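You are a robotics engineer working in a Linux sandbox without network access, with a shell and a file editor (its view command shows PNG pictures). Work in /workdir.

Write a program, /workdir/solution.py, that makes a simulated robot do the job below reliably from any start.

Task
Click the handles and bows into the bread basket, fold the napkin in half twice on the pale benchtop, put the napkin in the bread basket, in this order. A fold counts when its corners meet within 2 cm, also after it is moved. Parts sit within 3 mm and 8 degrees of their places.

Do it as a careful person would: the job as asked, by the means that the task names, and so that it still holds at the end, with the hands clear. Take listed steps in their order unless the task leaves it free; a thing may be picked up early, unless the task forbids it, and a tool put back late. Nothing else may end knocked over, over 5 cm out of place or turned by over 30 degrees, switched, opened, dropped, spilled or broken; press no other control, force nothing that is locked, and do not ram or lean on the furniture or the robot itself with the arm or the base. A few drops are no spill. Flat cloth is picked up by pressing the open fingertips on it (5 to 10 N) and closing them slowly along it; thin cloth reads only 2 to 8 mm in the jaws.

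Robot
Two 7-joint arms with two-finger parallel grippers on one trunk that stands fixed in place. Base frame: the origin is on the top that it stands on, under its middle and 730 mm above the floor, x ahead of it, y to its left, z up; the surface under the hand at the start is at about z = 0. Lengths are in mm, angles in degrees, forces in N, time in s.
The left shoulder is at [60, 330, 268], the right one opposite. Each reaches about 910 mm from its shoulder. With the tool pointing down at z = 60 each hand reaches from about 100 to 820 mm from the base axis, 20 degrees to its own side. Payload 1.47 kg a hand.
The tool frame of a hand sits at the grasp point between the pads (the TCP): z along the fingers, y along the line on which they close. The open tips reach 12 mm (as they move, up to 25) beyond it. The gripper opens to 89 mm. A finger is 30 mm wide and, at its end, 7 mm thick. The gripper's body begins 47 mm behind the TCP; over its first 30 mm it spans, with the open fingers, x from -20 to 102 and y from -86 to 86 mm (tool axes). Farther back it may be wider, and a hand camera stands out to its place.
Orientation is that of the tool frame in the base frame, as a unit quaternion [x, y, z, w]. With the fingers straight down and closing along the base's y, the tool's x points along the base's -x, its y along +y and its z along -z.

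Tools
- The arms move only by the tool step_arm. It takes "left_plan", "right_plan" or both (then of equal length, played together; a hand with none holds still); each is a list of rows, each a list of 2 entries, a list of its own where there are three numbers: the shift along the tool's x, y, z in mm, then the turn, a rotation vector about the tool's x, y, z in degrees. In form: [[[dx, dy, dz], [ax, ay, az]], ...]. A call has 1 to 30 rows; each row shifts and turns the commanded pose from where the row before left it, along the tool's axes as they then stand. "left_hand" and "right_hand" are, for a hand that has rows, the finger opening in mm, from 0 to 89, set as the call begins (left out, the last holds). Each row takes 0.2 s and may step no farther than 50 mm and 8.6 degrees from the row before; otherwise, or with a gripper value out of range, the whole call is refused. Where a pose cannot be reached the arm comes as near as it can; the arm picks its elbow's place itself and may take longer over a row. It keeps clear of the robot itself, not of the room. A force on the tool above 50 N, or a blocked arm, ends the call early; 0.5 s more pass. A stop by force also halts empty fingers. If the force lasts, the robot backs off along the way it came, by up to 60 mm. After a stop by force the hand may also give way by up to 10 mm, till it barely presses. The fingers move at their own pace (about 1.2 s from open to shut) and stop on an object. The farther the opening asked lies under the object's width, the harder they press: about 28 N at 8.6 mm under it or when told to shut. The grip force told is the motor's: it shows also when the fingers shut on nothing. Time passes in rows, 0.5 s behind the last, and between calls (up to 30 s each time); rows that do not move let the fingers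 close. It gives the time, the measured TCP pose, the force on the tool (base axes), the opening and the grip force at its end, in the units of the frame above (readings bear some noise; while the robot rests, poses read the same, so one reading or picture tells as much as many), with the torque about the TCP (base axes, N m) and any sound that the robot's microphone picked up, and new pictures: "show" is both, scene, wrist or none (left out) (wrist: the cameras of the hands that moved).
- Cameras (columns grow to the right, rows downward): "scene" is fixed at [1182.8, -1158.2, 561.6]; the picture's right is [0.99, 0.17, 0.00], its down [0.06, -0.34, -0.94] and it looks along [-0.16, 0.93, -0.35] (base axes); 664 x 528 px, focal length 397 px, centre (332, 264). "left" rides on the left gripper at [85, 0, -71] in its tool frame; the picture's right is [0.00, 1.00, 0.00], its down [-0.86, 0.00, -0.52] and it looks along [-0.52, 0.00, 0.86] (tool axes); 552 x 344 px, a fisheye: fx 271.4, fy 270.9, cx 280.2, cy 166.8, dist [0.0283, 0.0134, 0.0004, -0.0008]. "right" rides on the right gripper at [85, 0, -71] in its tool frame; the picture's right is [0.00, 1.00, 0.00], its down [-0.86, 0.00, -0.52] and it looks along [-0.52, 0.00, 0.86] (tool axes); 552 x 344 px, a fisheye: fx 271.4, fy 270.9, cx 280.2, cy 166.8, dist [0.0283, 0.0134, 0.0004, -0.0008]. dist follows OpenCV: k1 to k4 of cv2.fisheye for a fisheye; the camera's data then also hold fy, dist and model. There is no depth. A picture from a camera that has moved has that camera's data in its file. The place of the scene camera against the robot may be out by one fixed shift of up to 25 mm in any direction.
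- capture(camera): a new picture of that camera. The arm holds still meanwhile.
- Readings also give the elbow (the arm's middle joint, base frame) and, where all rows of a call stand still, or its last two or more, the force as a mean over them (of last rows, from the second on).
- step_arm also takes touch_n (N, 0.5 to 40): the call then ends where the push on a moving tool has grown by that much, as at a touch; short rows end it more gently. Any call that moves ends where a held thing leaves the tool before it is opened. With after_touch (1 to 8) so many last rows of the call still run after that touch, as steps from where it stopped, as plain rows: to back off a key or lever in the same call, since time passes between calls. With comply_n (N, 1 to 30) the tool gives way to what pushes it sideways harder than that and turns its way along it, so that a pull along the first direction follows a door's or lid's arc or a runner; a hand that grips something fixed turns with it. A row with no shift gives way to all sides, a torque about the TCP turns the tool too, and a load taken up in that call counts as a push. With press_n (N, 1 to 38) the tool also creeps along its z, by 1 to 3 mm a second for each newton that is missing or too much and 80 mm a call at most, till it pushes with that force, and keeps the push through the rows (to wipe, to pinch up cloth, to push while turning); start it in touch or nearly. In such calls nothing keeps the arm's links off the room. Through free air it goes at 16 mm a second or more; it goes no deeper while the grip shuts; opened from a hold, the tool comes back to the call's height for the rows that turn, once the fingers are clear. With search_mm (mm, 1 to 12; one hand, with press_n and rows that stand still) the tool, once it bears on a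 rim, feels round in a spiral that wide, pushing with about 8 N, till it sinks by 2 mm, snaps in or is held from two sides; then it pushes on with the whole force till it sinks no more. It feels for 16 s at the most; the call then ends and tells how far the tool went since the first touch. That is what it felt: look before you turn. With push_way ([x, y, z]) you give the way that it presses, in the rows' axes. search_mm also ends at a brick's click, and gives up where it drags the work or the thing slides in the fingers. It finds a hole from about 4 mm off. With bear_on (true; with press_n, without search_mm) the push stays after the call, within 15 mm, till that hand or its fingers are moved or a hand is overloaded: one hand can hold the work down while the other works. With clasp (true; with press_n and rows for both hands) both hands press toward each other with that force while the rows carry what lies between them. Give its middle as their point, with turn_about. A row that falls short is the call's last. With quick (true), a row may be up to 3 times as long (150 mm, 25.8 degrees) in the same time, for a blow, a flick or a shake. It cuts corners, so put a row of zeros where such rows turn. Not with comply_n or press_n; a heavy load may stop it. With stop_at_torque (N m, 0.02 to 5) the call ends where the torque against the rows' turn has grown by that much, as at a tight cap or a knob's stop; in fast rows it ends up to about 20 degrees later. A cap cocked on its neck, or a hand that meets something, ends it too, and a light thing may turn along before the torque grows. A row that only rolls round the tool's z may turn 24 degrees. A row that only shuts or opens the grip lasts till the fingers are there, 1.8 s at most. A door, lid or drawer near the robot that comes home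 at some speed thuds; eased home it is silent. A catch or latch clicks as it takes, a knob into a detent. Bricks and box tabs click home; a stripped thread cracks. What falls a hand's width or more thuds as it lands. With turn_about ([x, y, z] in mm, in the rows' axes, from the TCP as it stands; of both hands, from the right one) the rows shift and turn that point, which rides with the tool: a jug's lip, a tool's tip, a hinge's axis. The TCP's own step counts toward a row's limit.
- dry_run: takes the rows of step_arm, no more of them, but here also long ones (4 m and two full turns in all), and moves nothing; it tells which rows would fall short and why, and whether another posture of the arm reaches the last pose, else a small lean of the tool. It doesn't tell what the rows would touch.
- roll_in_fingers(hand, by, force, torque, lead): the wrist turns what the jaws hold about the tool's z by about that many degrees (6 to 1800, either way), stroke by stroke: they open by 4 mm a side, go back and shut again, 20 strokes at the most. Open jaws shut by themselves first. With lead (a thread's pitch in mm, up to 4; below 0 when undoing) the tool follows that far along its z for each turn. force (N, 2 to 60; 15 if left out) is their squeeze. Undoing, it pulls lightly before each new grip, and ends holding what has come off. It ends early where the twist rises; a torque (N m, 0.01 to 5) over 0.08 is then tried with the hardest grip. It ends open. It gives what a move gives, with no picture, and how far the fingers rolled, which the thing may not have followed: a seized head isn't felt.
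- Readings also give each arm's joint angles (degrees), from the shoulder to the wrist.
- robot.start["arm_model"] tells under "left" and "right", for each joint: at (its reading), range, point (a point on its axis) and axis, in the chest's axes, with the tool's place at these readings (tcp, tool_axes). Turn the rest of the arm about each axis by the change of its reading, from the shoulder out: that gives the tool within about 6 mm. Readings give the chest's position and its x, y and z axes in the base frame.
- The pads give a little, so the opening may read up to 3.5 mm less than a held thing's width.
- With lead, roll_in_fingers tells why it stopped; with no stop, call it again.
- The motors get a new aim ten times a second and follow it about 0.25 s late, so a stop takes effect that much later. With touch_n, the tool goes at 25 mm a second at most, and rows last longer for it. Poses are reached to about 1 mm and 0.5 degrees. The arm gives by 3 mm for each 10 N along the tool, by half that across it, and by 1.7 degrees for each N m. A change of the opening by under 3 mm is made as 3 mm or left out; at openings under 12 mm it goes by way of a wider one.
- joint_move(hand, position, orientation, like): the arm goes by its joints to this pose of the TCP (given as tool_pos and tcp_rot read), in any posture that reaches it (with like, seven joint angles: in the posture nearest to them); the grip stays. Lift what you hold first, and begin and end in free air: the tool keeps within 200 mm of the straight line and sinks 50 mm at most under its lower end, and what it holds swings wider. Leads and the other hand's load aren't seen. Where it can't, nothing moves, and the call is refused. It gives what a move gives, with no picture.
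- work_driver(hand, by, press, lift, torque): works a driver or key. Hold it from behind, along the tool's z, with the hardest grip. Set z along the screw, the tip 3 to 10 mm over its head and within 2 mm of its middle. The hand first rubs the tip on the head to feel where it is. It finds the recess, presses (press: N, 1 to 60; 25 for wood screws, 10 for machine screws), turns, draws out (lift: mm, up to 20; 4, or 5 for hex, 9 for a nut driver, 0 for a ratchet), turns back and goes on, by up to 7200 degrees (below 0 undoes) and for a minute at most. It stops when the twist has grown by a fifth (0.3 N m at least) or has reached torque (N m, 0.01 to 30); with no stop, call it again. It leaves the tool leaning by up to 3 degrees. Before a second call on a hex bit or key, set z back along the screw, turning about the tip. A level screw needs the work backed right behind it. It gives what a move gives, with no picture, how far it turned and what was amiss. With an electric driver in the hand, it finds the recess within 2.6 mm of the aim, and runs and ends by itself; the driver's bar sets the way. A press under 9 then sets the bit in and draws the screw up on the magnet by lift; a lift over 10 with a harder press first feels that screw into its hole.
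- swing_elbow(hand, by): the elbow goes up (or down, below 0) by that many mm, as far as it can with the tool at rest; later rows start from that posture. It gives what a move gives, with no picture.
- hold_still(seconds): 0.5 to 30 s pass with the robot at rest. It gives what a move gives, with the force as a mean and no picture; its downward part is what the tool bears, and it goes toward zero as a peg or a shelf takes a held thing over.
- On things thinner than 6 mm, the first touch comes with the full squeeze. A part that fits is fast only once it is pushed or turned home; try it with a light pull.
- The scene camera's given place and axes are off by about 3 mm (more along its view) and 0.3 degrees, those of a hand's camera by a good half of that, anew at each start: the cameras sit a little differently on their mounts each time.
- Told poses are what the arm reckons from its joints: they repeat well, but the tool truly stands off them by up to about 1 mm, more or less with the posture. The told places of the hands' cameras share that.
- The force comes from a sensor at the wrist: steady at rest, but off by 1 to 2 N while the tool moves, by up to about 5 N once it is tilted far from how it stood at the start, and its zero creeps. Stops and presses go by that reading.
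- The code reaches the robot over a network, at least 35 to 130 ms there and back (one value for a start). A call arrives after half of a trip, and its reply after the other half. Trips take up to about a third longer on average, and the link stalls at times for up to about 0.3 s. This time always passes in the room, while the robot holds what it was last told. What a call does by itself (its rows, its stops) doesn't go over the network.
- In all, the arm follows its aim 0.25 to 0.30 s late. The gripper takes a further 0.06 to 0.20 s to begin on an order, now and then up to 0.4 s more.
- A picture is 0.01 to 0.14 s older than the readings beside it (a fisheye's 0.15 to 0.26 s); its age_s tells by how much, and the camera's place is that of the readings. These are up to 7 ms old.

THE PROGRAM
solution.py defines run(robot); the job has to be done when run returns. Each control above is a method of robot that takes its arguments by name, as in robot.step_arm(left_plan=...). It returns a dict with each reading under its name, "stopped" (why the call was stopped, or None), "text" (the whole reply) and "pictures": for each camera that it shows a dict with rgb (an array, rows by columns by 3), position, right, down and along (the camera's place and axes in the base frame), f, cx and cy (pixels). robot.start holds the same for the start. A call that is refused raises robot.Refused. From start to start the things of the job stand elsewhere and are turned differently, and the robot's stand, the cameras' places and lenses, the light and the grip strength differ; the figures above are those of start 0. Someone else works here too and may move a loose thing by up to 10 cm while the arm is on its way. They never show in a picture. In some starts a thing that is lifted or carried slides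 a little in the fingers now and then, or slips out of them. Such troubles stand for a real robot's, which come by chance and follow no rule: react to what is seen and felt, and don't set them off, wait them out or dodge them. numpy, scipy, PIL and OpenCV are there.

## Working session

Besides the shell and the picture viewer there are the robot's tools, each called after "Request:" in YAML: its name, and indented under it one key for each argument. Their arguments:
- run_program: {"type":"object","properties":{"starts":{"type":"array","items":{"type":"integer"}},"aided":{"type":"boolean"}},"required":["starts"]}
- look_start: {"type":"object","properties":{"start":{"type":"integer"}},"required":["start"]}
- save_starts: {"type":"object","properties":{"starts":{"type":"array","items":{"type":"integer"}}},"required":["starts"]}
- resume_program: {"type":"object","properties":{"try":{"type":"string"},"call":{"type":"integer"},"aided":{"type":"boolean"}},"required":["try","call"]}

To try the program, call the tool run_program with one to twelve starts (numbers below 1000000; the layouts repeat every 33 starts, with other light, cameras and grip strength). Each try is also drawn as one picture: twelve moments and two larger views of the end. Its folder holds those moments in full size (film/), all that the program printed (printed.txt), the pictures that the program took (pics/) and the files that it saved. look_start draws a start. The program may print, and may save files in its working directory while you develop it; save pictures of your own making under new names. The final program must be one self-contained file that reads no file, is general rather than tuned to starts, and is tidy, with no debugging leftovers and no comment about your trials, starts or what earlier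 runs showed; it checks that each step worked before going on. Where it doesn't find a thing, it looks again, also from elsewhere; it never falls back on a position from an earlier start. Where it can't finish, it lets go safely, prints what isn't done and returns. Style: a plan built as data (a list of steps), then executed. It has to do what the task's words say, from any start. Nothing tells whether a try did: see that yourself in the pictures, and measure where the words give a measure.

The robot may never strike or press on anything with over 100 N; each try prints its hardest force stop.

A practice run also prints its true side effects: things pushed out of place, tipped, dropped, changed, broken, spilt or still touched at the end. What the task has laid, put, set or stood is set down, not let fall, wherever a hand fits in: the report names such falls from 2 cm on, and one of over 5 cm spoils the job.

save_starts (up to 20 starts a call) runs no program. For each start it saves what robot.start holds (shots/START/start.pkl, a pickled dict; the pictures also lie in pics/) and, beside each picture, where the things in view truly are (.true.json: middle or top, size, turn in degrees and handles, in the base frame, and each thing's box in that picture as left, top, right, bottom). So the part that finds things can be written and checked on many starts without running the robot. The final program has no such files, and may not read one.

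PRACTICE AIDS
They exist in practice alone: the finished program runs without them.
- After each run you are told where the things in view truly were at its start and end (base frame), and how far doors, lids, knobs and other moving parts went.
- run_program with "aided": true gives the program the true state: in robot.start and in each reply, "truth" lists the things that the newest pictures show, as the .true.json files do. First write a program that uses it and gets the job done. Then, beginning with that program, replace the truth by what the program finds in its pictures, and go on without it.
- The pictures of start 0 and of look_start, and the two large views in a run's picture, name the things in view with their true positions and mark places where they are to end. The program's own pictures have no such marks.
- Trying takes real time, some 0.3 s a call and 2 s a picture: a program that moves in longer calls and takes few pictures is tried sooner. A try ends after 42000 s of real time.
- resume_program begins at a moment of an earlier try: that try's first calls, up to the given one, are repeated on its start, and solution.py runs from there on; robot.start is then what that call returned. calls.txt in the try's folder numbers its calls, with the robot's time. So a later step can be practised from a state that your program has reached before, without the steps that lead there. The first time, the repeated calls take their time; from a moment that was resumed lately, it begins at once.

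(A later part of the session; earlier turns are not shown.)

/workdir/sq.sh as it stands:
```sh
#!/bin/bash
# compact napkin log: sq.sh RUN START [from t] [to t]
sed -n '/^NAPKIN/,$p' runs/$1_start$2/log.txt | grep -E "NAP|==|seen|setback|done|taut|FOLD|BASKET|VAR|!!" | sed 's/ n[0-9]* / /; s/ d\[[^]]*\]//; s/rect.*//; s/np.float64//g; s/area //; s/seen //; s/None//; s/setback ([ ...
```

```bash
cd /workdir; for s in 116 119 169 105; do echo "== $s"; ./sq.sh 127 $s | cut -c1-220; done
```

```text
== 116

 NAPKIN 583.2 97,464,0,-563,464,0,-4,0,0,304,223,0
596 -78,128,1,-74,202,1,26,422,1,-107,265,1 .32 c2:4,.98,c3:3,.93,c0:3,.9 taut 139>232 2.8,2.8 by_pair
662 120,283,16,174,196,14,-88,38,1,-96,278,14 .76 put_down
682 119,282,16,174,196,14,-88,38,1,-103,280,2 .74 c2:3,.98,c1:4,.92 307,F,F taut 246>270 2.0,2.4 by_hem
754 182,44,1,156,221,8,-153,233,2,-122,27,1 .85 c3:1,.98,c0:4,.98 309,T,T done: spread taut 257>265 1.6,2.4
831 154,16,1,162,53,3,-151,23,1,-156,24,1 .55 SB: the layers do not lie in line: measures 319. 167.,with a notch of 13 put_down
850 154,16,1,162,53,3,-151,23,1,-156,24,1 .55 c3:1,.98,c3:155,.98,c0:4,.98,c1:131,.93 314,T,F taut 288>305 2.0,1.6 by_hem
925 144,249,2,157,42,4,-153,19,2,-150,233,3 .88 c2:1,.98,c1:4,.98,c0:48,.96 313,T,T done: spread taut 270>282 2.4,2.0
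991 152,31,1,143,29,5,-168,22,3,-160,21,1 .54 done: fold in half smooth
1049 154,18,1,152,28,6,-159,19,2,-154,19,1 .54 taut 130>139 3.2,2.4
1108 67,23,1,68,30,1,68,22,3,67,23,2 .27 FOLD2 8 T t1112 n121 done: fold it in half again
1136 67,23,1,68,30,1,68,22,3,67,23,2 .28 
1184 357,166,6,344,157,6,362,168,8,359,170,6 .27 BASKET 22 T t1188 n133 SB: again put_down
1200 357,166,6,344,157,6,362,168,8,359,170,6 .26 c1:131,.93,c2:8,.9,c3:143,.89 dangle
1241 -56,161,1,-46,115,15,122,286,1,-2,106,32 .23 c1:30,.9,c0:36,.86 taut 231>264 2.4,2.4 on
1282 -124,340,1,-126,287,31,109,250,5,-124,261,24 .26 c2:6,.96 put_down
1299 -124,340,1,-131,294,28,111,250,5,-121,259,21 .27 c2:5,.92,c1:38,.88 dangle
1349 -19,178,1,-127,326,32,-2,77,4,-108,281,17 .26 taut 198>225 2.4,2.4 on
1392 -165,64,1,-135,305,14,157,267,49,-89,277,25 .42 c0:1,.98 taut 317>350 2.4,2.0 on
1431 -193,282,13,3,218,1,176,271,58,53,198,11 .32 c3:5,.98,c2:34,.87 taut 231>251 2.0,2.0 on
1475 -137,272,23,-150,82,1,160,38,2,127,282,39 .73 put_down
1502 -145,306,24,-150,82,1,160,38,2,82,281,3 .84 c2:3,.98,c1:3,.97,c3:66,.92 316,T,F taut 276>289 2.0,2.4 by_hem
1572 -158,33,1,-158,241,2,149,250,4,146,42,1 .88 c3:4,.98,c0:1,.97,c2:52,.95,c1:48,.94 307,T,T done: spread taut 267>280 2.0,2.0
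1648 -164,24,3,-158,25,1,151,25,2,143,25,2 .55 done: fold in half taut 134>137 3.6,3.6
1703 75,23,6,71,23,2,73,20,1,74,29,1 .28 FOLD2 9 T t1708 n183 done: fold it in half again
1733 75,23,6,71,23,2,73,20,1,74,29,1 .28 
1778 489,194,11,485,180,8,492,182,6,487,178,6 .26 BASKET 17 T t1782 n197 SB: again put_down
1791 489,194,11,485,180,8,492,182,6,487,178,6 .26 c2:6,.91,c1:150,.9,c0:138,.89,c0:201,.85 dangle
1829 58,255,14,59,171,47,51,122,9,124,102,7 .21 c3:3,.96,c2:49,.94,c2:7,.92 put_down
1847 61,251,17,28,176,10,51,122,9,125,102,7 .29 c3:4,.97,c1:43,.94,c2:7,.93 draw_out
1879 105,189,18,44,127,8,53,72,7,195,42,7 .32 c1:42,.93,c2:31,.89 taut 161>347 1.6,2.8 on
1948 35,74,4,-106,288,39,-17,173,9,224,308,13 .61 c0:5,.96,c3:9,.94,c1:35,.92 taut 242>287 2.0,2.4 on
1993 216,288,38,-85,266,1,-158,172,7,133,55,1 .72 put_down
2023 222,272,1,-85,266,1,-158,172,7,132,55,1 .75 c2:5,.98,c3:8,.95,c1:59,.92 318,F,F taut 276>289 2.0,2.0 by_hem
== 119

 NAPKIN 812.1 405,461,0,-255,462,0,3,0,0,310,217,0
818 -98,152,1,-56,219,1,109,412,1,-63,338,1 .31 c2:1,.98,c0:5,.95,c2:110,.9,c3:3,.89 taut 186>256 1.5,2.0 by_pair
886 -112,335,1,-151,33,1,155,-8,3,113,285,7 1.02 put_down
910 -112,334,1,-151,33,1,155,-8,3,180,301,1 1.04 c1:4,.97,c3:7,.95,c0:4,.94,c2:9,.93 taut 272>286 2.4,2.4 by_pair
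976 157,292,1,-150,295,16,-162,12,2,152,13,1 .93 put_down
998 157,292,1,-148,322,1,-162,12,2,152,13,1 .98 c2:3,.98,c3:2,.98,c1:4,.94 313,T,T taut 278>287 2.0,2.0 by_hem
1072 153,27,1,-158,37,8,-158,245,3,156,235,2 .89 c1:3,.98,c0:2,.97,c2:53,.96,c3:52,.96 314,T,T done: spread taut 271>278 2.0,2.0
1141 163,21,1,-148,27,10,-154,24,2,160,20,1 .54 done: fold in half taut 124>132 2.9,4.0
1211 78,27,1,78,31,13,78,20,4,76,22,2 .28 FOLD2 14 T t1218 n127 done: fold it in half again
1236 78,27,1,78,31,13,78,20,4,76,22,2 .28 
1278 369,147,6,368,165,21,374,152,10,374,153,7 .26 BASKET 23 T t1283 n139 SB: again put_down
1298 369,147,6,368,165,21,374,152,10,374,153,7 .26 c2:5,.93,c1:154,.93,c1:208,.91,c1:140,.86 dangle
1335 12,93,5,-63,287,12,-13,104,19,-15,137,1 .32 c0:62,.92,c2:123,.91,c1:59,.88 taut 234>316 2.0,2.0 on
1399 46,161,1,-118,334,31,-6,76,1,162,269,1 .54 c2:1,.98 taut 246>282 2.4,2.4 on
1445 184,93,26,-100,41,6,-153,283,13,131,228,5 .80 put_down
1465 184,93,26,-100,41,6,-156,291,1,132,229,5 .80 c1:1,.98 draw_aside
1509 161,48,4,-145,24,2,-179,274,1,101,187,5 .81 c0:1,.97,c1:2,.95,c2:24,.94 308,T,T taut 278>291 2.0,2.0 by_hem
1581 161,234,4,-147,222,4,-173,46,1,138,25,8 .84 c2:2,.99,c3:2,.98,c0:49,.97,c1:61,.94 311,T,T done: spread taut 272>282 2.0,2.0
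1654 166,23,1,-148,23,1,-154,23,3,158,23,10 .54 done: fold in half smooth
1696 174,25,1,-138,25,2,-140,26,3,170,27,9 .53 taut 122>135 3.3,3.5
1748 70,22,2,60,22,4,59,21,4,73,28,1 .28 FOLD2 16 T t1754 n191 done: fold it in half again
1772 70,22,2,60,22,4,59,21,4,73,28,1 .28 
1816 375,150,7,363,149,13,366,160,11,372,149,6 .27 BASKET 14 F t1820 n203 SB: again put_down
1834 375,150,7,363,149,13,366,160,11,372,149,6 .27 c0:2,.93,c2:150,.9 dangle
1877 9,101,1,44,147,1,-61,303,4,47,122,1 .31 c3:1,.95,c0:111,.9 !! 1908.5 stopped in row 10 left hand: the held thing left the tool SB: has left the fingers put_down
1934 -66,134,1,-120,149,2,-75,276,1,-192,153,13 .33 c0:50,.92,c3:3,.81 taut 165>6 2.9,2.0 by_pair
2020 -240,-38,-34,-183,116,1,-293,328,9,-178,150,1 .23 c0:64,.91,c1:42,.86 put_down
2079 -51,223,1,-171,33,12,-286,266,5,-183,64,1 .35 c0:3,.97,c1:32,.87 draw_out SB: is nowhere to be seen put_down
2106 -15,241,1,-113,24,11,-292,233,14,-123,67,1 .37 c0:3,.95,c1:4,.89 taut 204>223 2.0,2.4 by_pair
2173 122,280,14,-97,254,25,-118,56,1,-100,256,18 .31 c2:0,.97 taut 313>351 2.0,2.4 on
2240 165,247,24,50,196,6,-186,279,17,13,165,10 .28 c3:13,.93 taut 216>263 2.0,2.4 on
2285 137,40,1,-77,110,1,-108,262,4,138,272,25 .67 c0:3,.95,c2:32,.88 taut 229>248 2.0,2.0
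== 169

 NAPKIN 748.5 452,514,0,-208,514,0,-3,0,0,307,221,0
760 -97,204,1,-82,263,1,75,443,1,-65,362,7 .25 c2:2,.99,c2:113,.95,c0:1,.91,c2:69,.88 draw_out
786 113,19,15,72,80,1,51,332,1,28,165,1 .22 c2:1,.98,c2:90,.91,c3:4,.89,c1:4,.89 taut 161>233 2.9,2.2 on
838 134,264,26,140,198,7,-56,43,2,-115,274,11 .61 c2:1,.98,c1:7,.96,c3:47,.95,c1:71,.92 taut 230>259 2.2,2.2 on
894 -194,44,6,108,29,1,142,280,32,-107,308,2 .91 put_down
916 -194,44,6,108,29,1,146,281,2,-108,308,2 .92 c0:2,.98,c1:3,.97,c2:23,.96 302,F,T taut 272>287 2.2,2.2 by_hem
983 -159,239,6,147,236,2,157,26,1,-151,28,1 .88 c2:1,.98,c0:50,.97,c3:1,.97,c1:48,.94 309,T,T done: spread taut 271>280 2.2,2.2
1057 -161,22,1,150,24,1,158,21,1,-152,22,2 .54 done: fold in half smooth
1122 -159,17,1,147,20,1,154,18,1,-153,19,2 .53 taut 123>137 2.9,2.5
1179 71,17,1,50,22,2,57,23,1,69,23,2 .28 FOLD2 22 F t1184 n136 SB: again put_down
1197 71,17,1,50,22,2,57,23,1,69,23,2 .28 c3:151,.95,c0:3,.95,c1:137,.94 !! 1249.4 stopped in row 15 left hand: the held thing left the tool SB: has left the fingers put_down
1274 -91,164,5,-236,35,1,-76,167,1,-73,256,2 .38 c3:5,.93,c3:68,.93,c1:23,.9,c2:61,.86 taut 181>268 2.5,2.5 by_pair
1335 -111,140,1,-167,185,11,-34,102,1,83,292,11 .34 c2:2,.97,c3:48,.94,c3:3,.94,c1:57,.88 taut 178>232 2.2,2.9 on
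1393 58,252,24,-4,203,6,128,279,31,-12,87,14 .32 c3:4,.91 taut 217>261 2.2,2.2 on
1438 -117,37,4,56,100,5,98,272,14,-142,277,11 .71 put_down
1468 -117,37,4,56,100,5,97,272,13,-145,274,5 .76 c0:1,.98,c3:34,.95 draw_aside
1514 -153,38,1,22,79,5,77,240,13,-164,258,8 .72 c3:31,.97,c0:1,.94,c1:68,.91 taut 209>222 2.2,2.5 by_pair
1580 -117,263,4,123,250,5,152,16,2,-153,61,1 .88 put_down
1602 -118,265,4,131,247,3,152,16,2,-153,61,1 .89 c2:1,.98,c3:1,.97,c0:51,.95 308,T,T taut 281>291 2.2,2.2 by_hem
1671 -163,34,3,146,33,1,153,242,2,-161,241,4 .88 c1:2,.98,c3:52,.98,c0:2,.98,c2:50,.98 312,T,T done: spread taut 268>279 2.2,2.2
1744 -161,27,3,149,24,2,156,24,1,-157,23,3 .53 done: fold in half taut 122>125 3.6,2.5
1794 51,16,5,54,22,1,54,16,3,53,17,4 .27 FOLD2 8 T t1798 n196 done: fold it in half again
1822 51,16,5,54,22,1,54,16,3,53,17,4 .27 
1870 357,161,14,367,146,8,367,152,8,345,147,9 .28 BASKET 23 T t1875 n208 SB: again put_down
1887 357,161,14,367,146,8,367,152,8,345,147,9 .28 c1:3,.91 dangle
1929 102,274,8,40,81,4,-26,188,1,83,87,1 .33 c3:1,.99 taut 207>232 2.2,2.2 on
1973 69,268,10,119,34,7,-132,31,4,-133,283,13 .80 put_down
2008 68,269,10,119,33,7,-132,31,4,-133,293,8 .85 c2:2,.98,c1:32,.96,c3:25,.95 draw_aside
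2046 52,252,10,96,17,8,-156,27,1,-146,278,7 .83 c2:2,.96,c3:28,.96,c1:29,.91 taut 249>261 2.5,2.5 by_pair
2125 82,26,11,-146,21,6,-142,295,18,113,316,6 .86 put_down
2149 82,26,11,-146,21,6,-137,308,1,113,316,6 .87 c1:1,.98,c2:7,.93,c0:41,.93,c3:27,.93 taut 234>244 2.2,2.2 by_pair
2205 89,266,9,-140,281,13,-148,33,2,104,30,6 .77 put_down
2230 87,275,5,-139,297,15,-148,33,2,104,30,6 .84 c2:1,.98,c1:26,.96,c3:18,.95,c0:50,.93 
== 105

 NAPKIN 100.6 568,146,0,102,613,0,22,0,0,317,216,0
1018 -86,159,1,-73,215,1,28,436,3,-83,302,1 .27 c2:2,.98,c2:87,.89,c0:2,.89 draw_out
1060 -112,24,21,-125,93,1,-14,316,1,-130,184,1 .16 c2:3,.96,c2:47,.9 put_down
1084 -136,19,10,-125,93,1,-15,316,1,-130,184,1 .27 c2:2,.98,c3:3,.93,c0:5,.91 taut 285>350 2.0,2.0 by_pair
1154 190,305,9,60,111,9,-200,227,29,-47,140,1 .50 c3:2,.97,c1:3,.95,c2:65,.92,c0:3,.89,c0:34,.89 taut 257>305 2.0,2.0 on
1202 96,124,1,189,280,14,-103,210,1,51,221,5 .35 c2:2,.99,c0:2,.97,c2:103,.95 put_down
1220 96,124,1,190,276,1,-103,210,1,51,221,5 .37 c2:1,.98,c0:2,.97,c2:100,.95 draw_out
1256 -94,32,15,50,39,1,-125,231,5,-75,121,3 .32 c1:40,.87 taut 155>179 2.4,2.8 on
1313 -61,268,4,84,270,16,75,121,1,-54,66,2 .57 c3:49,.95 taut 280>350 2.4,2.8 on
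1364 122,276,1,191,281,25,17,142,1,-158,280,13 .39 c2:0,.97,c0:52,.93,c2:71,.91,c1:3,.91 taut 205>292 2.0,1.6 on
1416 -25,67,1,152,22,3,180,283,15,-78,298,31 .77 put_down
1437 -25,67,1,152,22,3,180,287,2,-78,297,30 .78 c2:21,.96,c1:0,.96,c0:59,.92,c3:41,.91 taut 253>269 2.8,9.2 by_pair
1493 -103,10,4,198,45,3,168,288,35,-92,316,8 .87 put_down SB: would not open out put_down
1512 -103,10,4,198,45,3,165,305,7,-91,316,9 .91 c1:1,.98,c0:3,.97,c2:19,.97,c3:32,.9 305,T,T taut 268>285 2.4,2.0 by_hem
1583 -131,230,15,172,237,7,185,39,1,-124,22,12 .88 c2:4,.98,c0:45,.95,c1:51,.95,c3:3,.94 311,F,T taut 279>288 2.0,2.0 by_hem
1659 -133,22,4,179,19,5,179,233,2,-130,228,12 .88 c2:47,.98,c1:3,.97,c0:2,.97,c3:54,.96,c1:33,.91 311,T,T done: spread taut 267>283 2.4,8.0
1731 -141,36,4,169,19,7,168,25,1,-147,50,1 .52 done: fold in half smooth
1778 -141,41,3,166,18,6,162,22,1,-147,56,1 .52 smooth
1825 -140,50,4,168,21,6,164,24,1,-147,63,1 .53 smooth
1874 -143,50,3,163,18,6,159,21,1,-150,63,1 .52 taut 134>136 3.2,2.8
1928 101,21,2,98,37,1,91,38,2,79,6,1 .29 FOLD2 37 F t1932 n305 SB: again put_down
1945 101,21,2,98,37,1,91,38,2,79,6,1 .29 c1:137,.98,c0:4,.96,c3:143,.95 taut 150>258 3.2,2.0 put_down peel
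2018 -79,301,5,-10,91,1,150,302,4,142,259,6 .38 c1:2,.98 taut 180>225 2.0,2.8 by_pair
2081 -126,256,8,148,283,14,76,33,2,-34,125,1 .58 c2:4,.97,c3:90,.92,c0:69,.87 taut 247>268 2.0,2.4 on
2131 150,95,1,134,272,13,-124,279,17,-76,29,1 .80 put_down
2156 150,95,1,133,271,12,-122,280,4,-76,29,1 .82 c3:4,.97,c2:21,.95,c1:58,.94,c0:46,.9 draw_aside
2191 111,60,1,111,233,13,-138,272,4,-125,21,1 .78 c3:4,.96,c2:20,.95,c1:57,.94 taut 237>260 2.0,2.0 by_pair
2258 180,25,1,-136,32,1,-91,285,19,170,288,3 .90 put_down
2280 179,26,1,-135,31,1,-88,284,10,169,288,3 .92 c0:3,.97,c3:27,.96,c1:1,.96,c2:30,.93 316,T,T taut 281>293 2.0,2.0 by_hem
2351 183,232,4,-129,229,2,-118,27,24,180,20,1 .87 c0:51,.97,c3:5,.97,c1:51,.96,c2:8,.92 309,F,T taut 285>296 2.0,2.0 by_hem
2427 171,18,1,-141,33,1,-127,217,15,179,227,1 .85 c1:1,.98,c0:3,.96,c2:62,.93,c3:50,.92 315,T,T done: spread taut 265>278 2.0,2.0
2494 174,23,1,-138,22,6,-138,29,6,174,24,1 .54 done: fold in half
```

```bash
cd /workdir; for s in 104 106 112 160; do echo "== $s"; ./sq.sh 127 $s | cut -c1-200; done
```

```text
== 104

 NAPKIN 999.0 560,149,0,91,614,0,11,0,0,308,221,0
1012 -87,238,1,-52,297,1,86,476,2,-71,351,1 .28 c2:1,.99,c3:3,.94,c0:69,.91,c0:0,.9 draw_out
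1038 108,36,1,69,107,1,110,339,1,23,163,1 .25 c3:2,.98,c2:3,.97,c1:6,.86 taut 162>270 3.2,2.3 on
1086 169,271,1,148,157,1,-47,43,2,-133,284,13 .64 c2:1,.98,c1:12,.85 taut 239>268 2.3,2.3 on
1140 -99,119,1,115,27,12,145,279,17,-97,281,4 .79 put_down
1161 -99,119,1,115,27,12,148,276,2,-97,281,4 .79 c2:20,.96,c1:9,.95,c3:37,.93,c0:77,.87 draw_aside
1205 -82,99,1,154,27,6,165,274,2,-78,256,2 .80 c2:22,.96,c1:16,.92 !! 1228.0 stopped in row 2 right hand: the held thing left the tool taut 230>238 2.9,1.6 by_pair
1280 -93,-21,-2,179,70,7,135,291,4,-114,265,2 .97 put_down
1304 -93,-21,-2,179,70,7,134,292,3,-114,265,2 1.00 c2:25,.94,c1:16,.92 taut 218>228 2.0,2.0 by_pair
1360 -131,23,13,155,97,6,101,360,6,-80,270,7 .84 put_down
1382 -131,23,13,155,97,6,101,361,6,-80,270,4 .84 c2:1,.96,c3:82,.96,c0:4,.92,c1:17,.92 taut 276>302 1.6,2.3 by_pair
1439 -159,305,7,130,269,30,164,40,1,-143,37,9 .89 put_down
1463 -158,304,7,137,283,18,164,40,1,-143,37,9 .91 c2:5,.98,c3:1,.94 310,F,T SB: has left the fingers put_down
1526 73,162,7,138,197,1,136,236,39,124,88,14 .21 dangle
1565 163,243,18,133,117,11,89,222,1,117,285,28 .23 put_down
1582 162,238,15,133,117,11,89,222,1,116,280,33 .28 draw_out SB: is nowhere to be seen put_down
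1623 180,243,18,160,103,14,127,169,3,134,207,33 .18 dangle
1657 72,164,1,109,261,21,121,313,23,25,190,18 .18 c3:4,.87 put_down
1672 72,164,1,112,257,20,118,316,20,25,188,18 .21 c3:5,.85 taut 108>254 3.2,8.8 by_pair SB: is nowhere to be seen put_down
1759 84,-33,7,81,240,7,83,251,1,96,-19,-15 .43 c3:124,.92 draw_out
1797 37,60,6,130,310,10,35,337,1,66,43,1 .37 c2:1,.98,c0:1,.96,c3:124,.94 taut 237>245 3.6,2.0 on
1849 -124,297,15,130,293,5,66,275,1,15,55,8 .52 c3:1,.95 taut 245>265 2.0,2.0 on
1893 -145,272,7,-110,100,1,132,27,1,157,279,15 .81 put_down
1910 -145,272,7,-110,100,1,132,27,1,156,291,16 .84 c2:2,.98,c3:18,.92,c0:43,.91 draw_aside
1961 -131,253,6,-96,82,1,161,18,1,171,279,15 .85 c2:6,.96,c0:46,.94,c3:17,.92 taut 256>279 2.0,2.0 by_pair
2023 -198,89,16,-88,260,8,146,284,2,95,49,1 .81 put_down
2046 -198,89,16,-89,259,8,145,285,2,95,49,1 .80 c3:2,.98,c2:21,.91,c1:102,.9,c0:2,.9 draw_aside
2087 -150,37,2,-41,215,8,182,258,2,157,17,1 .82 c3:4,.98,c0:2,.97 310,T,T taut 285>301 2.3,2.0 by_hem
2153 -151,231,4,-129,35,8,162,18,1,160,228,3 .87 c2:12,.97,c0:51,.97,c3:47,.96 taut 203>233 2.3,2.0 by_pair by_side
2218 -63,277,24,111,267,6,184,56,14,-40,46,1 .71 put_down
2247 -58,290,21,111,266,6,184,56,14,-40,46,1 .73 c2:3,.93,c1:67,.91,c3:29,.91 taut 197>195 2.0,1.6 by_pair SB: would not open out put_down
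2335 -120,200,9,-136,133,11,99,111,1,104,264,2 .54 c2:3,.98,c3:58,.96,c1:29,.93 dangle
2373 -48,119,3,86,143,15,154,283,2,114,134,1 .30 c0:39,.94,c3:25,.9 taut 179>255 2.0,2.0 on
2438 -86,47,1,-99,286,31,126,242,9,180,79,1 .75 put_down
2466 -87,46,1,-105,296,31,129,245,13,180,79,1 .76 c3:3,.97,c0:1,.96 draw_aside
== 106

 NAPKIN 100.3 563,147,0,96,613,0,11,0,0,315,216,0
1014 -56,154,3,-20,213,1,136,403,1,-11,307,1 .27 c3:3,.97,c2:10,.92,c0:1,.89,c0:68,.88 taut 160>201 2.9,1.9 by_pair
1084 87,268,12,85,217,36,-3,56,3,-80,268,17 .52 c2:2,.97,c0:61,.91 taut 226>265 2.6,1.9 on
1130 -86,159,1,101,34,1,154,280,15,-94,267,8 .76 put_down
1144 -86,159,1,101,34,1,155,278,1,-93,268,8 .76 c1:0,.98,c2:21,.93 draw_aside
1189 -78,136,1,158,17,1,181,266,1,-60,227,5 .77 c1:3,.96,c0:71,.9 taut 214>270 1.9,1.9 by_pair
1256 132,29,1,151,332,1,-99,316,13,-176,54,1 .97 put_down
1277 132,29,1,151,332,1,-133,346,25,-176,54,1 1.00 c3:2,.97,c0:2,.96,c1:4,.93,c2:3,.92 310,T,T taut 265>275 1.9,1.9 by_hem
1349 157,237,5,154,26,7,-156,32,1,-153,243,2 .88 c3:49,.98,c2:2,.98,c0:47,.95,c1:5,.95 306,F,T SB: has left the fingers put_down
1419 205,159,23,114,195,24,93,101,1,82,179,1 .26 c3:27,.96,c2:43,.89 dangle
1466 47,80,1,100,203,1,177,218,13,12,44,1 .32 c3:2,.94,c3:103,.9 taut 233>260 1.9,1.9 on
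1513 -97,95,4,178,152,1,117,161,18,-137,241,1 .62 c0:1,.96,c1:137,.91 taut 179>186 1.9,1.9 on
1569 102,269,17,114,60,17,-75,116,1,-10,281,14 .66 c2:67,.89 taut 285>334 1.9,3.5 on
1616 143,273,15,-2,208,17,-119,290,24,81,200,1 .29 c3:0,.98,c0:12,.9 taut 234>325 .6,3.2 on
1673 -108,-41,-3,-184,102,24,-119,278,2,-169,81,17 .36 put_down
1699 -108,-41,-3,-184,102,24,-119,278,2,-169,81,17 .36 c0:125,.91,c0:57,.9 draw_out SB: is nowhere to be seen put_down
1745 -52,71,4,-187,113,26,-118,285,3,-176,92,17 .16 c0:0,.97,c0:73,.9 dangle
1784 -55,307,11,-32,214,4,-14,123,1,-155,241,1 .19 c2:52,.9,c2:51,.86 taut 179>219 3.5,1.9 on
1835 -120,247,11,80,323,4,180,164,25,-108,121,12 .64 c3:6,.96,c2:92,.92,c2:9,.91 taut 259>328 2.9,1.9 on
1889 -17,119,9,169,317,22,76,209,28,-164,276,18 .43 c0:1,.95,c1:73,.94 taut 200>254 1.9,1.9 on
1939 152,285,18,113,46,21,-163,85,25,-99,263,30 .79 put_down
1963 149,266,10,113,46,21,-163,85,25,-98,263,30 .79 c0:25,.93,c2:24,.93,c2:12,.92 taut 206>211 1.6,2.6 by_pair
2032 128,286,25,71,29,21,-73,123,1,-95,353,24 .72 put_down
2058 141,311,5,71,29,21,-73,123,1,-90,353,24 .74 c0:3,.98 taut 255>259 1.9,1.9 by_pair
2129 143,282,5,-116,261,17,-179,62,1,129,48,1 .88 put_down
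2162 143,282,5,-117,269,16,-179,62,1,129,48,1 .84 c2:4,.98,c3:4,.97,c1:66,.95,c0:28,.94 314,T,T taut 257>270 2.6,1.9 by_hem
2245 171,32,3,-125,42,19,-145,234,2,159,239,2 .87 c0:1,.98,c2:51,.98,c3:51,.96 taut 206>207 1.9,1.9 by_pair by_side
2337 143,64,5,104,273,40,-33,275,13,-59,54,1 .62 c0:27,.95 put_down SB: would not open out put_down
2364 143,64,5,104,273,40,-37,285,12,-59,54,1 .61 c0:24,.94,c2:61,.92 dangle
2411 -102,260,18,26,164,19,74,119,7,-89,161,1 .34 c3:77,.94,c2:41,.93 taut 197>221 2.6,1.9 on
2457 -48,273,3,119,311,9,159,94,16,-48,89,2 .67 c3:46,.97,c2:4,.94 
== 112

 NAPKIN 719.5 565,147,0,98,613,0,16,0,0,312,222,0
734 -77,208,1,-73,279,1,70,481,1,-77,371,1 .28 c2:1,.99,c3:5,.93,c0:1,.9 draw_out
762 127,43,19,49,87,1,58,335,1,38,150,1 .23 c2:2,.98,c3:4,.92,c2:97,.91,c1:3,.9 taut 153>159 2.9,1.9 on
806 144,351,3,81,201,3,-44,85,4,-56,272,14 .46 c2:3,.98,c0:3,.96,c1:41,.94 taut 174>221 2.4,2.4 on
855 -37,141,1,120,298,38,11,104,5,-65,275,9 .47 c2:2,.97 taut 200>230 2.4,1.9 on
903 198,35,3,129,288,1,-110,280,16,-112,24,1 .86 put_down
922 198,35,3,129,288,1,-108,287,14,-112,24,1 .88 c0:3,.98,c3:3,.97,c2:17,.96 313,T,F taut 259>278 1.9,1.9 by_hem
1000 176,241,2,161,41,19,-135,33,1,-134,241,2 .88 c2:4,.97,c3:47,.96,c0:49,.95,c1:8,.94 302,F,T taut 280>295 1.6,1.9 by_hem
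1077 175,25,1,164,236,22,-129,225,2,-138,43,1 .85 c3:5,.97,c0:1,.97,c2:51,.93,c1:42,.91 315,T,T done: spread taut 270>286 2.4,1.9
1153 174,23,10,165,23,7,-143,28,1,-138,25,1 .58 SB: the layers do not lie in line: measures 333. 177.,with a notch of 21 put_down
1169 174,23,10,165,23,7,-143,28,1,-138,25,1 .56 c2:151,.98,c0:3,.96,c0:150,.95 taut 289>306 2.4,1.9 by_hem
1245 169,252,3,164,20,13,-140,9,1,-144,239,2 .92 c1:9,.98,c0:37,.97,c2:3,.97,c3:37,.95 311,T,T done: spread taut 274>289 1.9,1.9
1317 183,25,3,171,29,14,-136,25,1,-132,23,1 .55 SB: the layers do not lie in line: measures 320. 169.,with a notch of 12 put_down
1330 183,25,3,171,29,14,-136,25,1,-132,23,1 .56 c2:154,.97,c1:150,.96,c0:5,.96,c3:1,.96 319,F,F taut 290>310 2.4,1.9 by_hem
1394 195,33,2,169,247,19,-121,268,2,-117,29,1 .91 c3:3,.98,c0:1,.98,c2:38,.97 314,T,F taut 265>280 1.9,1.9 by_hem
1479 180,237,3,176,26,10,-132,23,1,-132,231,2 .90 c2:3,.98,c0:47,.97,c3:51,.97,c1:1,.94 308,F,T taut 283>291 1.9,1.9 by_hem
1556 180,28,2,170,240,12,-137,236,4,-131,21,1 .90 c3:2,.98,c2:48,.98,c0:1,.97,c1:48,.95 312,T,T done: spread taut 273>288 1.9,2.4
1634 177,25,8,173,27,6,-138,21,1,-137,19,3 .57 SB: the layers do not lie in line: measures 327. 174.,with a notch of 21 put_down
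1646 177,25,8,173,27,6,-138,21,1,-137,19,3 .54 c2:156,.98,c0:3,.97,c1:144,.93 taut 287>296 1.9,1.9 by_hem
1722 172,234,2,165,27,12,-145,30,1,-139,238,2 .89 c2:3,.98,c3:50,.95,c1:1,.94,c0:44,.92,c3:57,.9 311,F,T taut 282>291 1.9,1.9 by_hem
1801 178,26,2,168,238,13,-141,229,4,-134,18,1 .90 c3:4,.98,c0:2,.98,c2:49,.97,c1:47,.96 315,T,T done: spread taut 273>279 1.9,1.9
1876 179,28,9,176,28,6,-137,24,1,-134,22,3 .58 SB: the layers do not lie in line: measures 333. 178.,with a notch of 22 put_down
1890 179,28,9,176,28,6,-137,24,1,-134,22,3 .54 c2:156,.98,c0:3,.97,c3:3,.96,c1:150,.95 317,T,F taut 286>295 1.9,1.9 by_hem
1962 175,234,2,164,30,10,-147,38,1,-137,246,2 .88 c2:3,.98,c1:6,.97,c3:51,.97 314,T,T done: spread taut 274>285 1.9,1.9
2043 183,23,3,167,27,12,-141,29,1,-133,19,1 .53 SB: the layers do not lie in line: measures 326. 160.,with a notch of 16 put_down
2057 183,23,3,167,27,12,-141,29,1,-133,19,1 .54 c0:6,.94,c1:151,.94,c2:149,.93,c3:6,.92 320,F,F taut 286>306 1.9,1.9 by_hem
2133 190,26,2,165,231,10,-144,251,5,-123,6,2 .90 c3:2,.97,c0:3,.96,c2:18,.94,c1:49,.91 314,T,T done: spread taut 270>277 1.9,1.9
2205 177,31,7,167,30,5,-144,29,1,-140,25,2 .54 done: fold in half
== 160

 NAPKIN 697.8 567,150,0,98,614,0,19,0,0,314,224,0
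706 -73,157,1,-50,223,1,59,432,1,-95,293,1 .31 c2:4,.98,c3:2,.96,c0:1,.89,c0:67,.84 taut 163>163 2.2,2.2 by_pair
802 -22,70,6,-37,51,1,121,286,1,-75,326,29 .47 c1:5,.97,c1:152,.95 taut 214>245 1.4,2.2 on SB: is nowhere to be seen put_down SB: is nowhere to be seen put_down SB: is nowhere to be seen put_down SB: 
```

```bash
cd /workdir; ls -t dev | head -60 | tr '\n' ' '; ls runs | sed 's/_start.*//' | sort -n | uniq -c | tail -45 | tr '\n' ' '; ls -la runs/127_start101 | head -20
```

```text
nlog.py g8.py plog2.py plog.py mockparts.py p6.py p5.py r2.py r1.py rs.py g7.py mockspread.py mocknap.py q6.py old_napkin8.py g6.py old_napkin7.py nv.py undef.py replay.py old_napkin6.py k1.py g5.py ts.py j3.py old_napsee5.py old_napkin5.py i2.py j2.py j1.py p4.py p3.py old_scene2.py old_parts2.py q5.py p2.py old_parts1.py mv.py ih2.py q2.py inhand.py dbg.py q1.py q0.py pv.py old_parts.py truebows.pkl truebows.py p1.py vp.py i3.py i1.py vh.py g4.py old_napkin4.py h8.py hx.py h7.py h6.py vz.py       3 083       4 084       3 085       1 086       1 087       1 088       1 089       1 090       1 091       6 092       6 093       6 094       6 095       1 096       1 097       1 098       1 099       1 100       1 101       8 102       1 103      10 104       8 105      10 106       8 107       1 108       1 109       1 110       1 111       1 112       1 113       1 114       1 115      12 116       4 117      12 118      12 119       1 120      12 121       1 122       1 123       1 124      12 125      10 126      12 127 total 252288
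drwxr-xr-x   4 agent agent      4096 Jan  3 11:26 .
drwxr-xr-x 345 agent agent     12288 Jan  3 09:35 ..
-rw-r--r--   1 agent agent 128503871 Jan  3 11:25 calls.pkl
-rw-r--r--   1 agent agent     27258 Jan  1  1970 calls.txt
drwxr-xr-x   2 agent agent      4096 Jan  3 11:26 film
-rw-r--r--   1 agent agent   1466026 Jan  1  1970 film.png
-rw-r--r--   1 agent agent 122412695 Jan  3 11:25 log.pkl
-rw-r--r--   1 agent agent     13948 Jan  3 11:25 log.txt
-rw-r--r--   1 agent agent   5720970 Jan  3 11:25 out.pkl
drwxr-xr-x   2 agent agent     20480 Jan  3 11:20 pics
-rw-r--r--   1 agent agent         0 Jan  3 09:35 printed.txt
-rw-r--r--   1 agent agent    145656 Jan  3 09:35 solution.py
```

```bash
cd /workdir; cat dev/off.py; cat dev/rs.py | head -60
```

```text
import pickle,glob,sys,os
exec(''.join(open(f'/workdir/src/{f}').read() for f in sorted(os.listdir('/workdir/src')) if f[0]<'y' and f.endswith('.py')))
sys.path.insert(0,'/workdir'); from mont import mont
np.set_printoptions(precision=1,suppress=True,linewidth=170)
def pairs_of(run):
    L=[l for l in pickle.load(open(run+'/log.pkl','rb')) if l['tag']=='v']
    return list(zip(L[::3],L[1::3],L[2::3]))
def truec(l):
    t=[x for x in l['truth'] if x['name']=='napkin']
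    return np.array(t[0]['own_corners']) if t else None
def ortho(ls,size=(440,440),cell=1.35,at=(0,190)):
    B=Pose(*ls[0]['bench']); P=Plan(B.carrying(level([*at,2],180)),size,cell)
    im=P.draw([View(l['pic'],l.get('o',89)) for l in ls])[0].astype(np.uint8)[::-1,::-1][::-1,:,::-1][:,:].copy()
    im=P.draw([View(l['pic'],l.get('o',89)) for l in ls])[0].astype(np.uint8)[...,::-1].copy()
    c=truec(ls[-1])
    if c is not None:
        for i,k in enumerate(P.index(c).astype(int)): cv2.circle(im,tuple(k),5,[(0,0,255),(0,200,0),(255,0,255),(0,255,255)][i],1)
    return im[:,::-1].copy()
def rescene2(robot):
    rig=resumed(robot); T=sum([robot.capture(camera=c)['truth'] for c in ('scene','left','right')],[])
    sc=Scene(rig); b=find(T,'handle board'); sc.board=level(at_height(b[0]['centre'],0),b[0]['yaw']) if b else rig.bench.carrying(level([-320,160,0],0))
    sc.basket=true_basket(T) if any('centre' in t for t in find(T,'bread basket')) else rig.bench.carrying(level([310,215,0],0))
    n=find(T,'napkin'); sc.napkin_at=np.array(n[0]['centre'],float) if n else rig.bench.to_base([0,330,0]); sc.heap=Box(level(at_height(sc.napkin_at,0),sc.yaw),(60,150,40)); sc.mark()
    return rig,sc
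def hs(rig,sc,tag,arm=None):
    TAG[0]=tag
    if arm: rig.see(arm); T=rig.truth
    else: T=rig.robot.capture(camera='scene')['truth']
    b=[t for t in find(T,'bread basket') if 'centre' in t]; K=true_basket(T) if b else sc.basket
    print(tag,rig.reply['t'],'basket',F(rig.bench.to_own(K.p)[:2]),'%.1f'%wrap(heading(K.R[:,0])-sc.yaw),[F(K.to_own(t['centre']))+'y%dt%d'%(wrap(t['yaw']-heading(K.R[:,0]),180),t['tilt']) for t in find(T,'rope handle')],[(a.opening,F(K.to_own(a.pose.p))) for a in [arm] if a])
```

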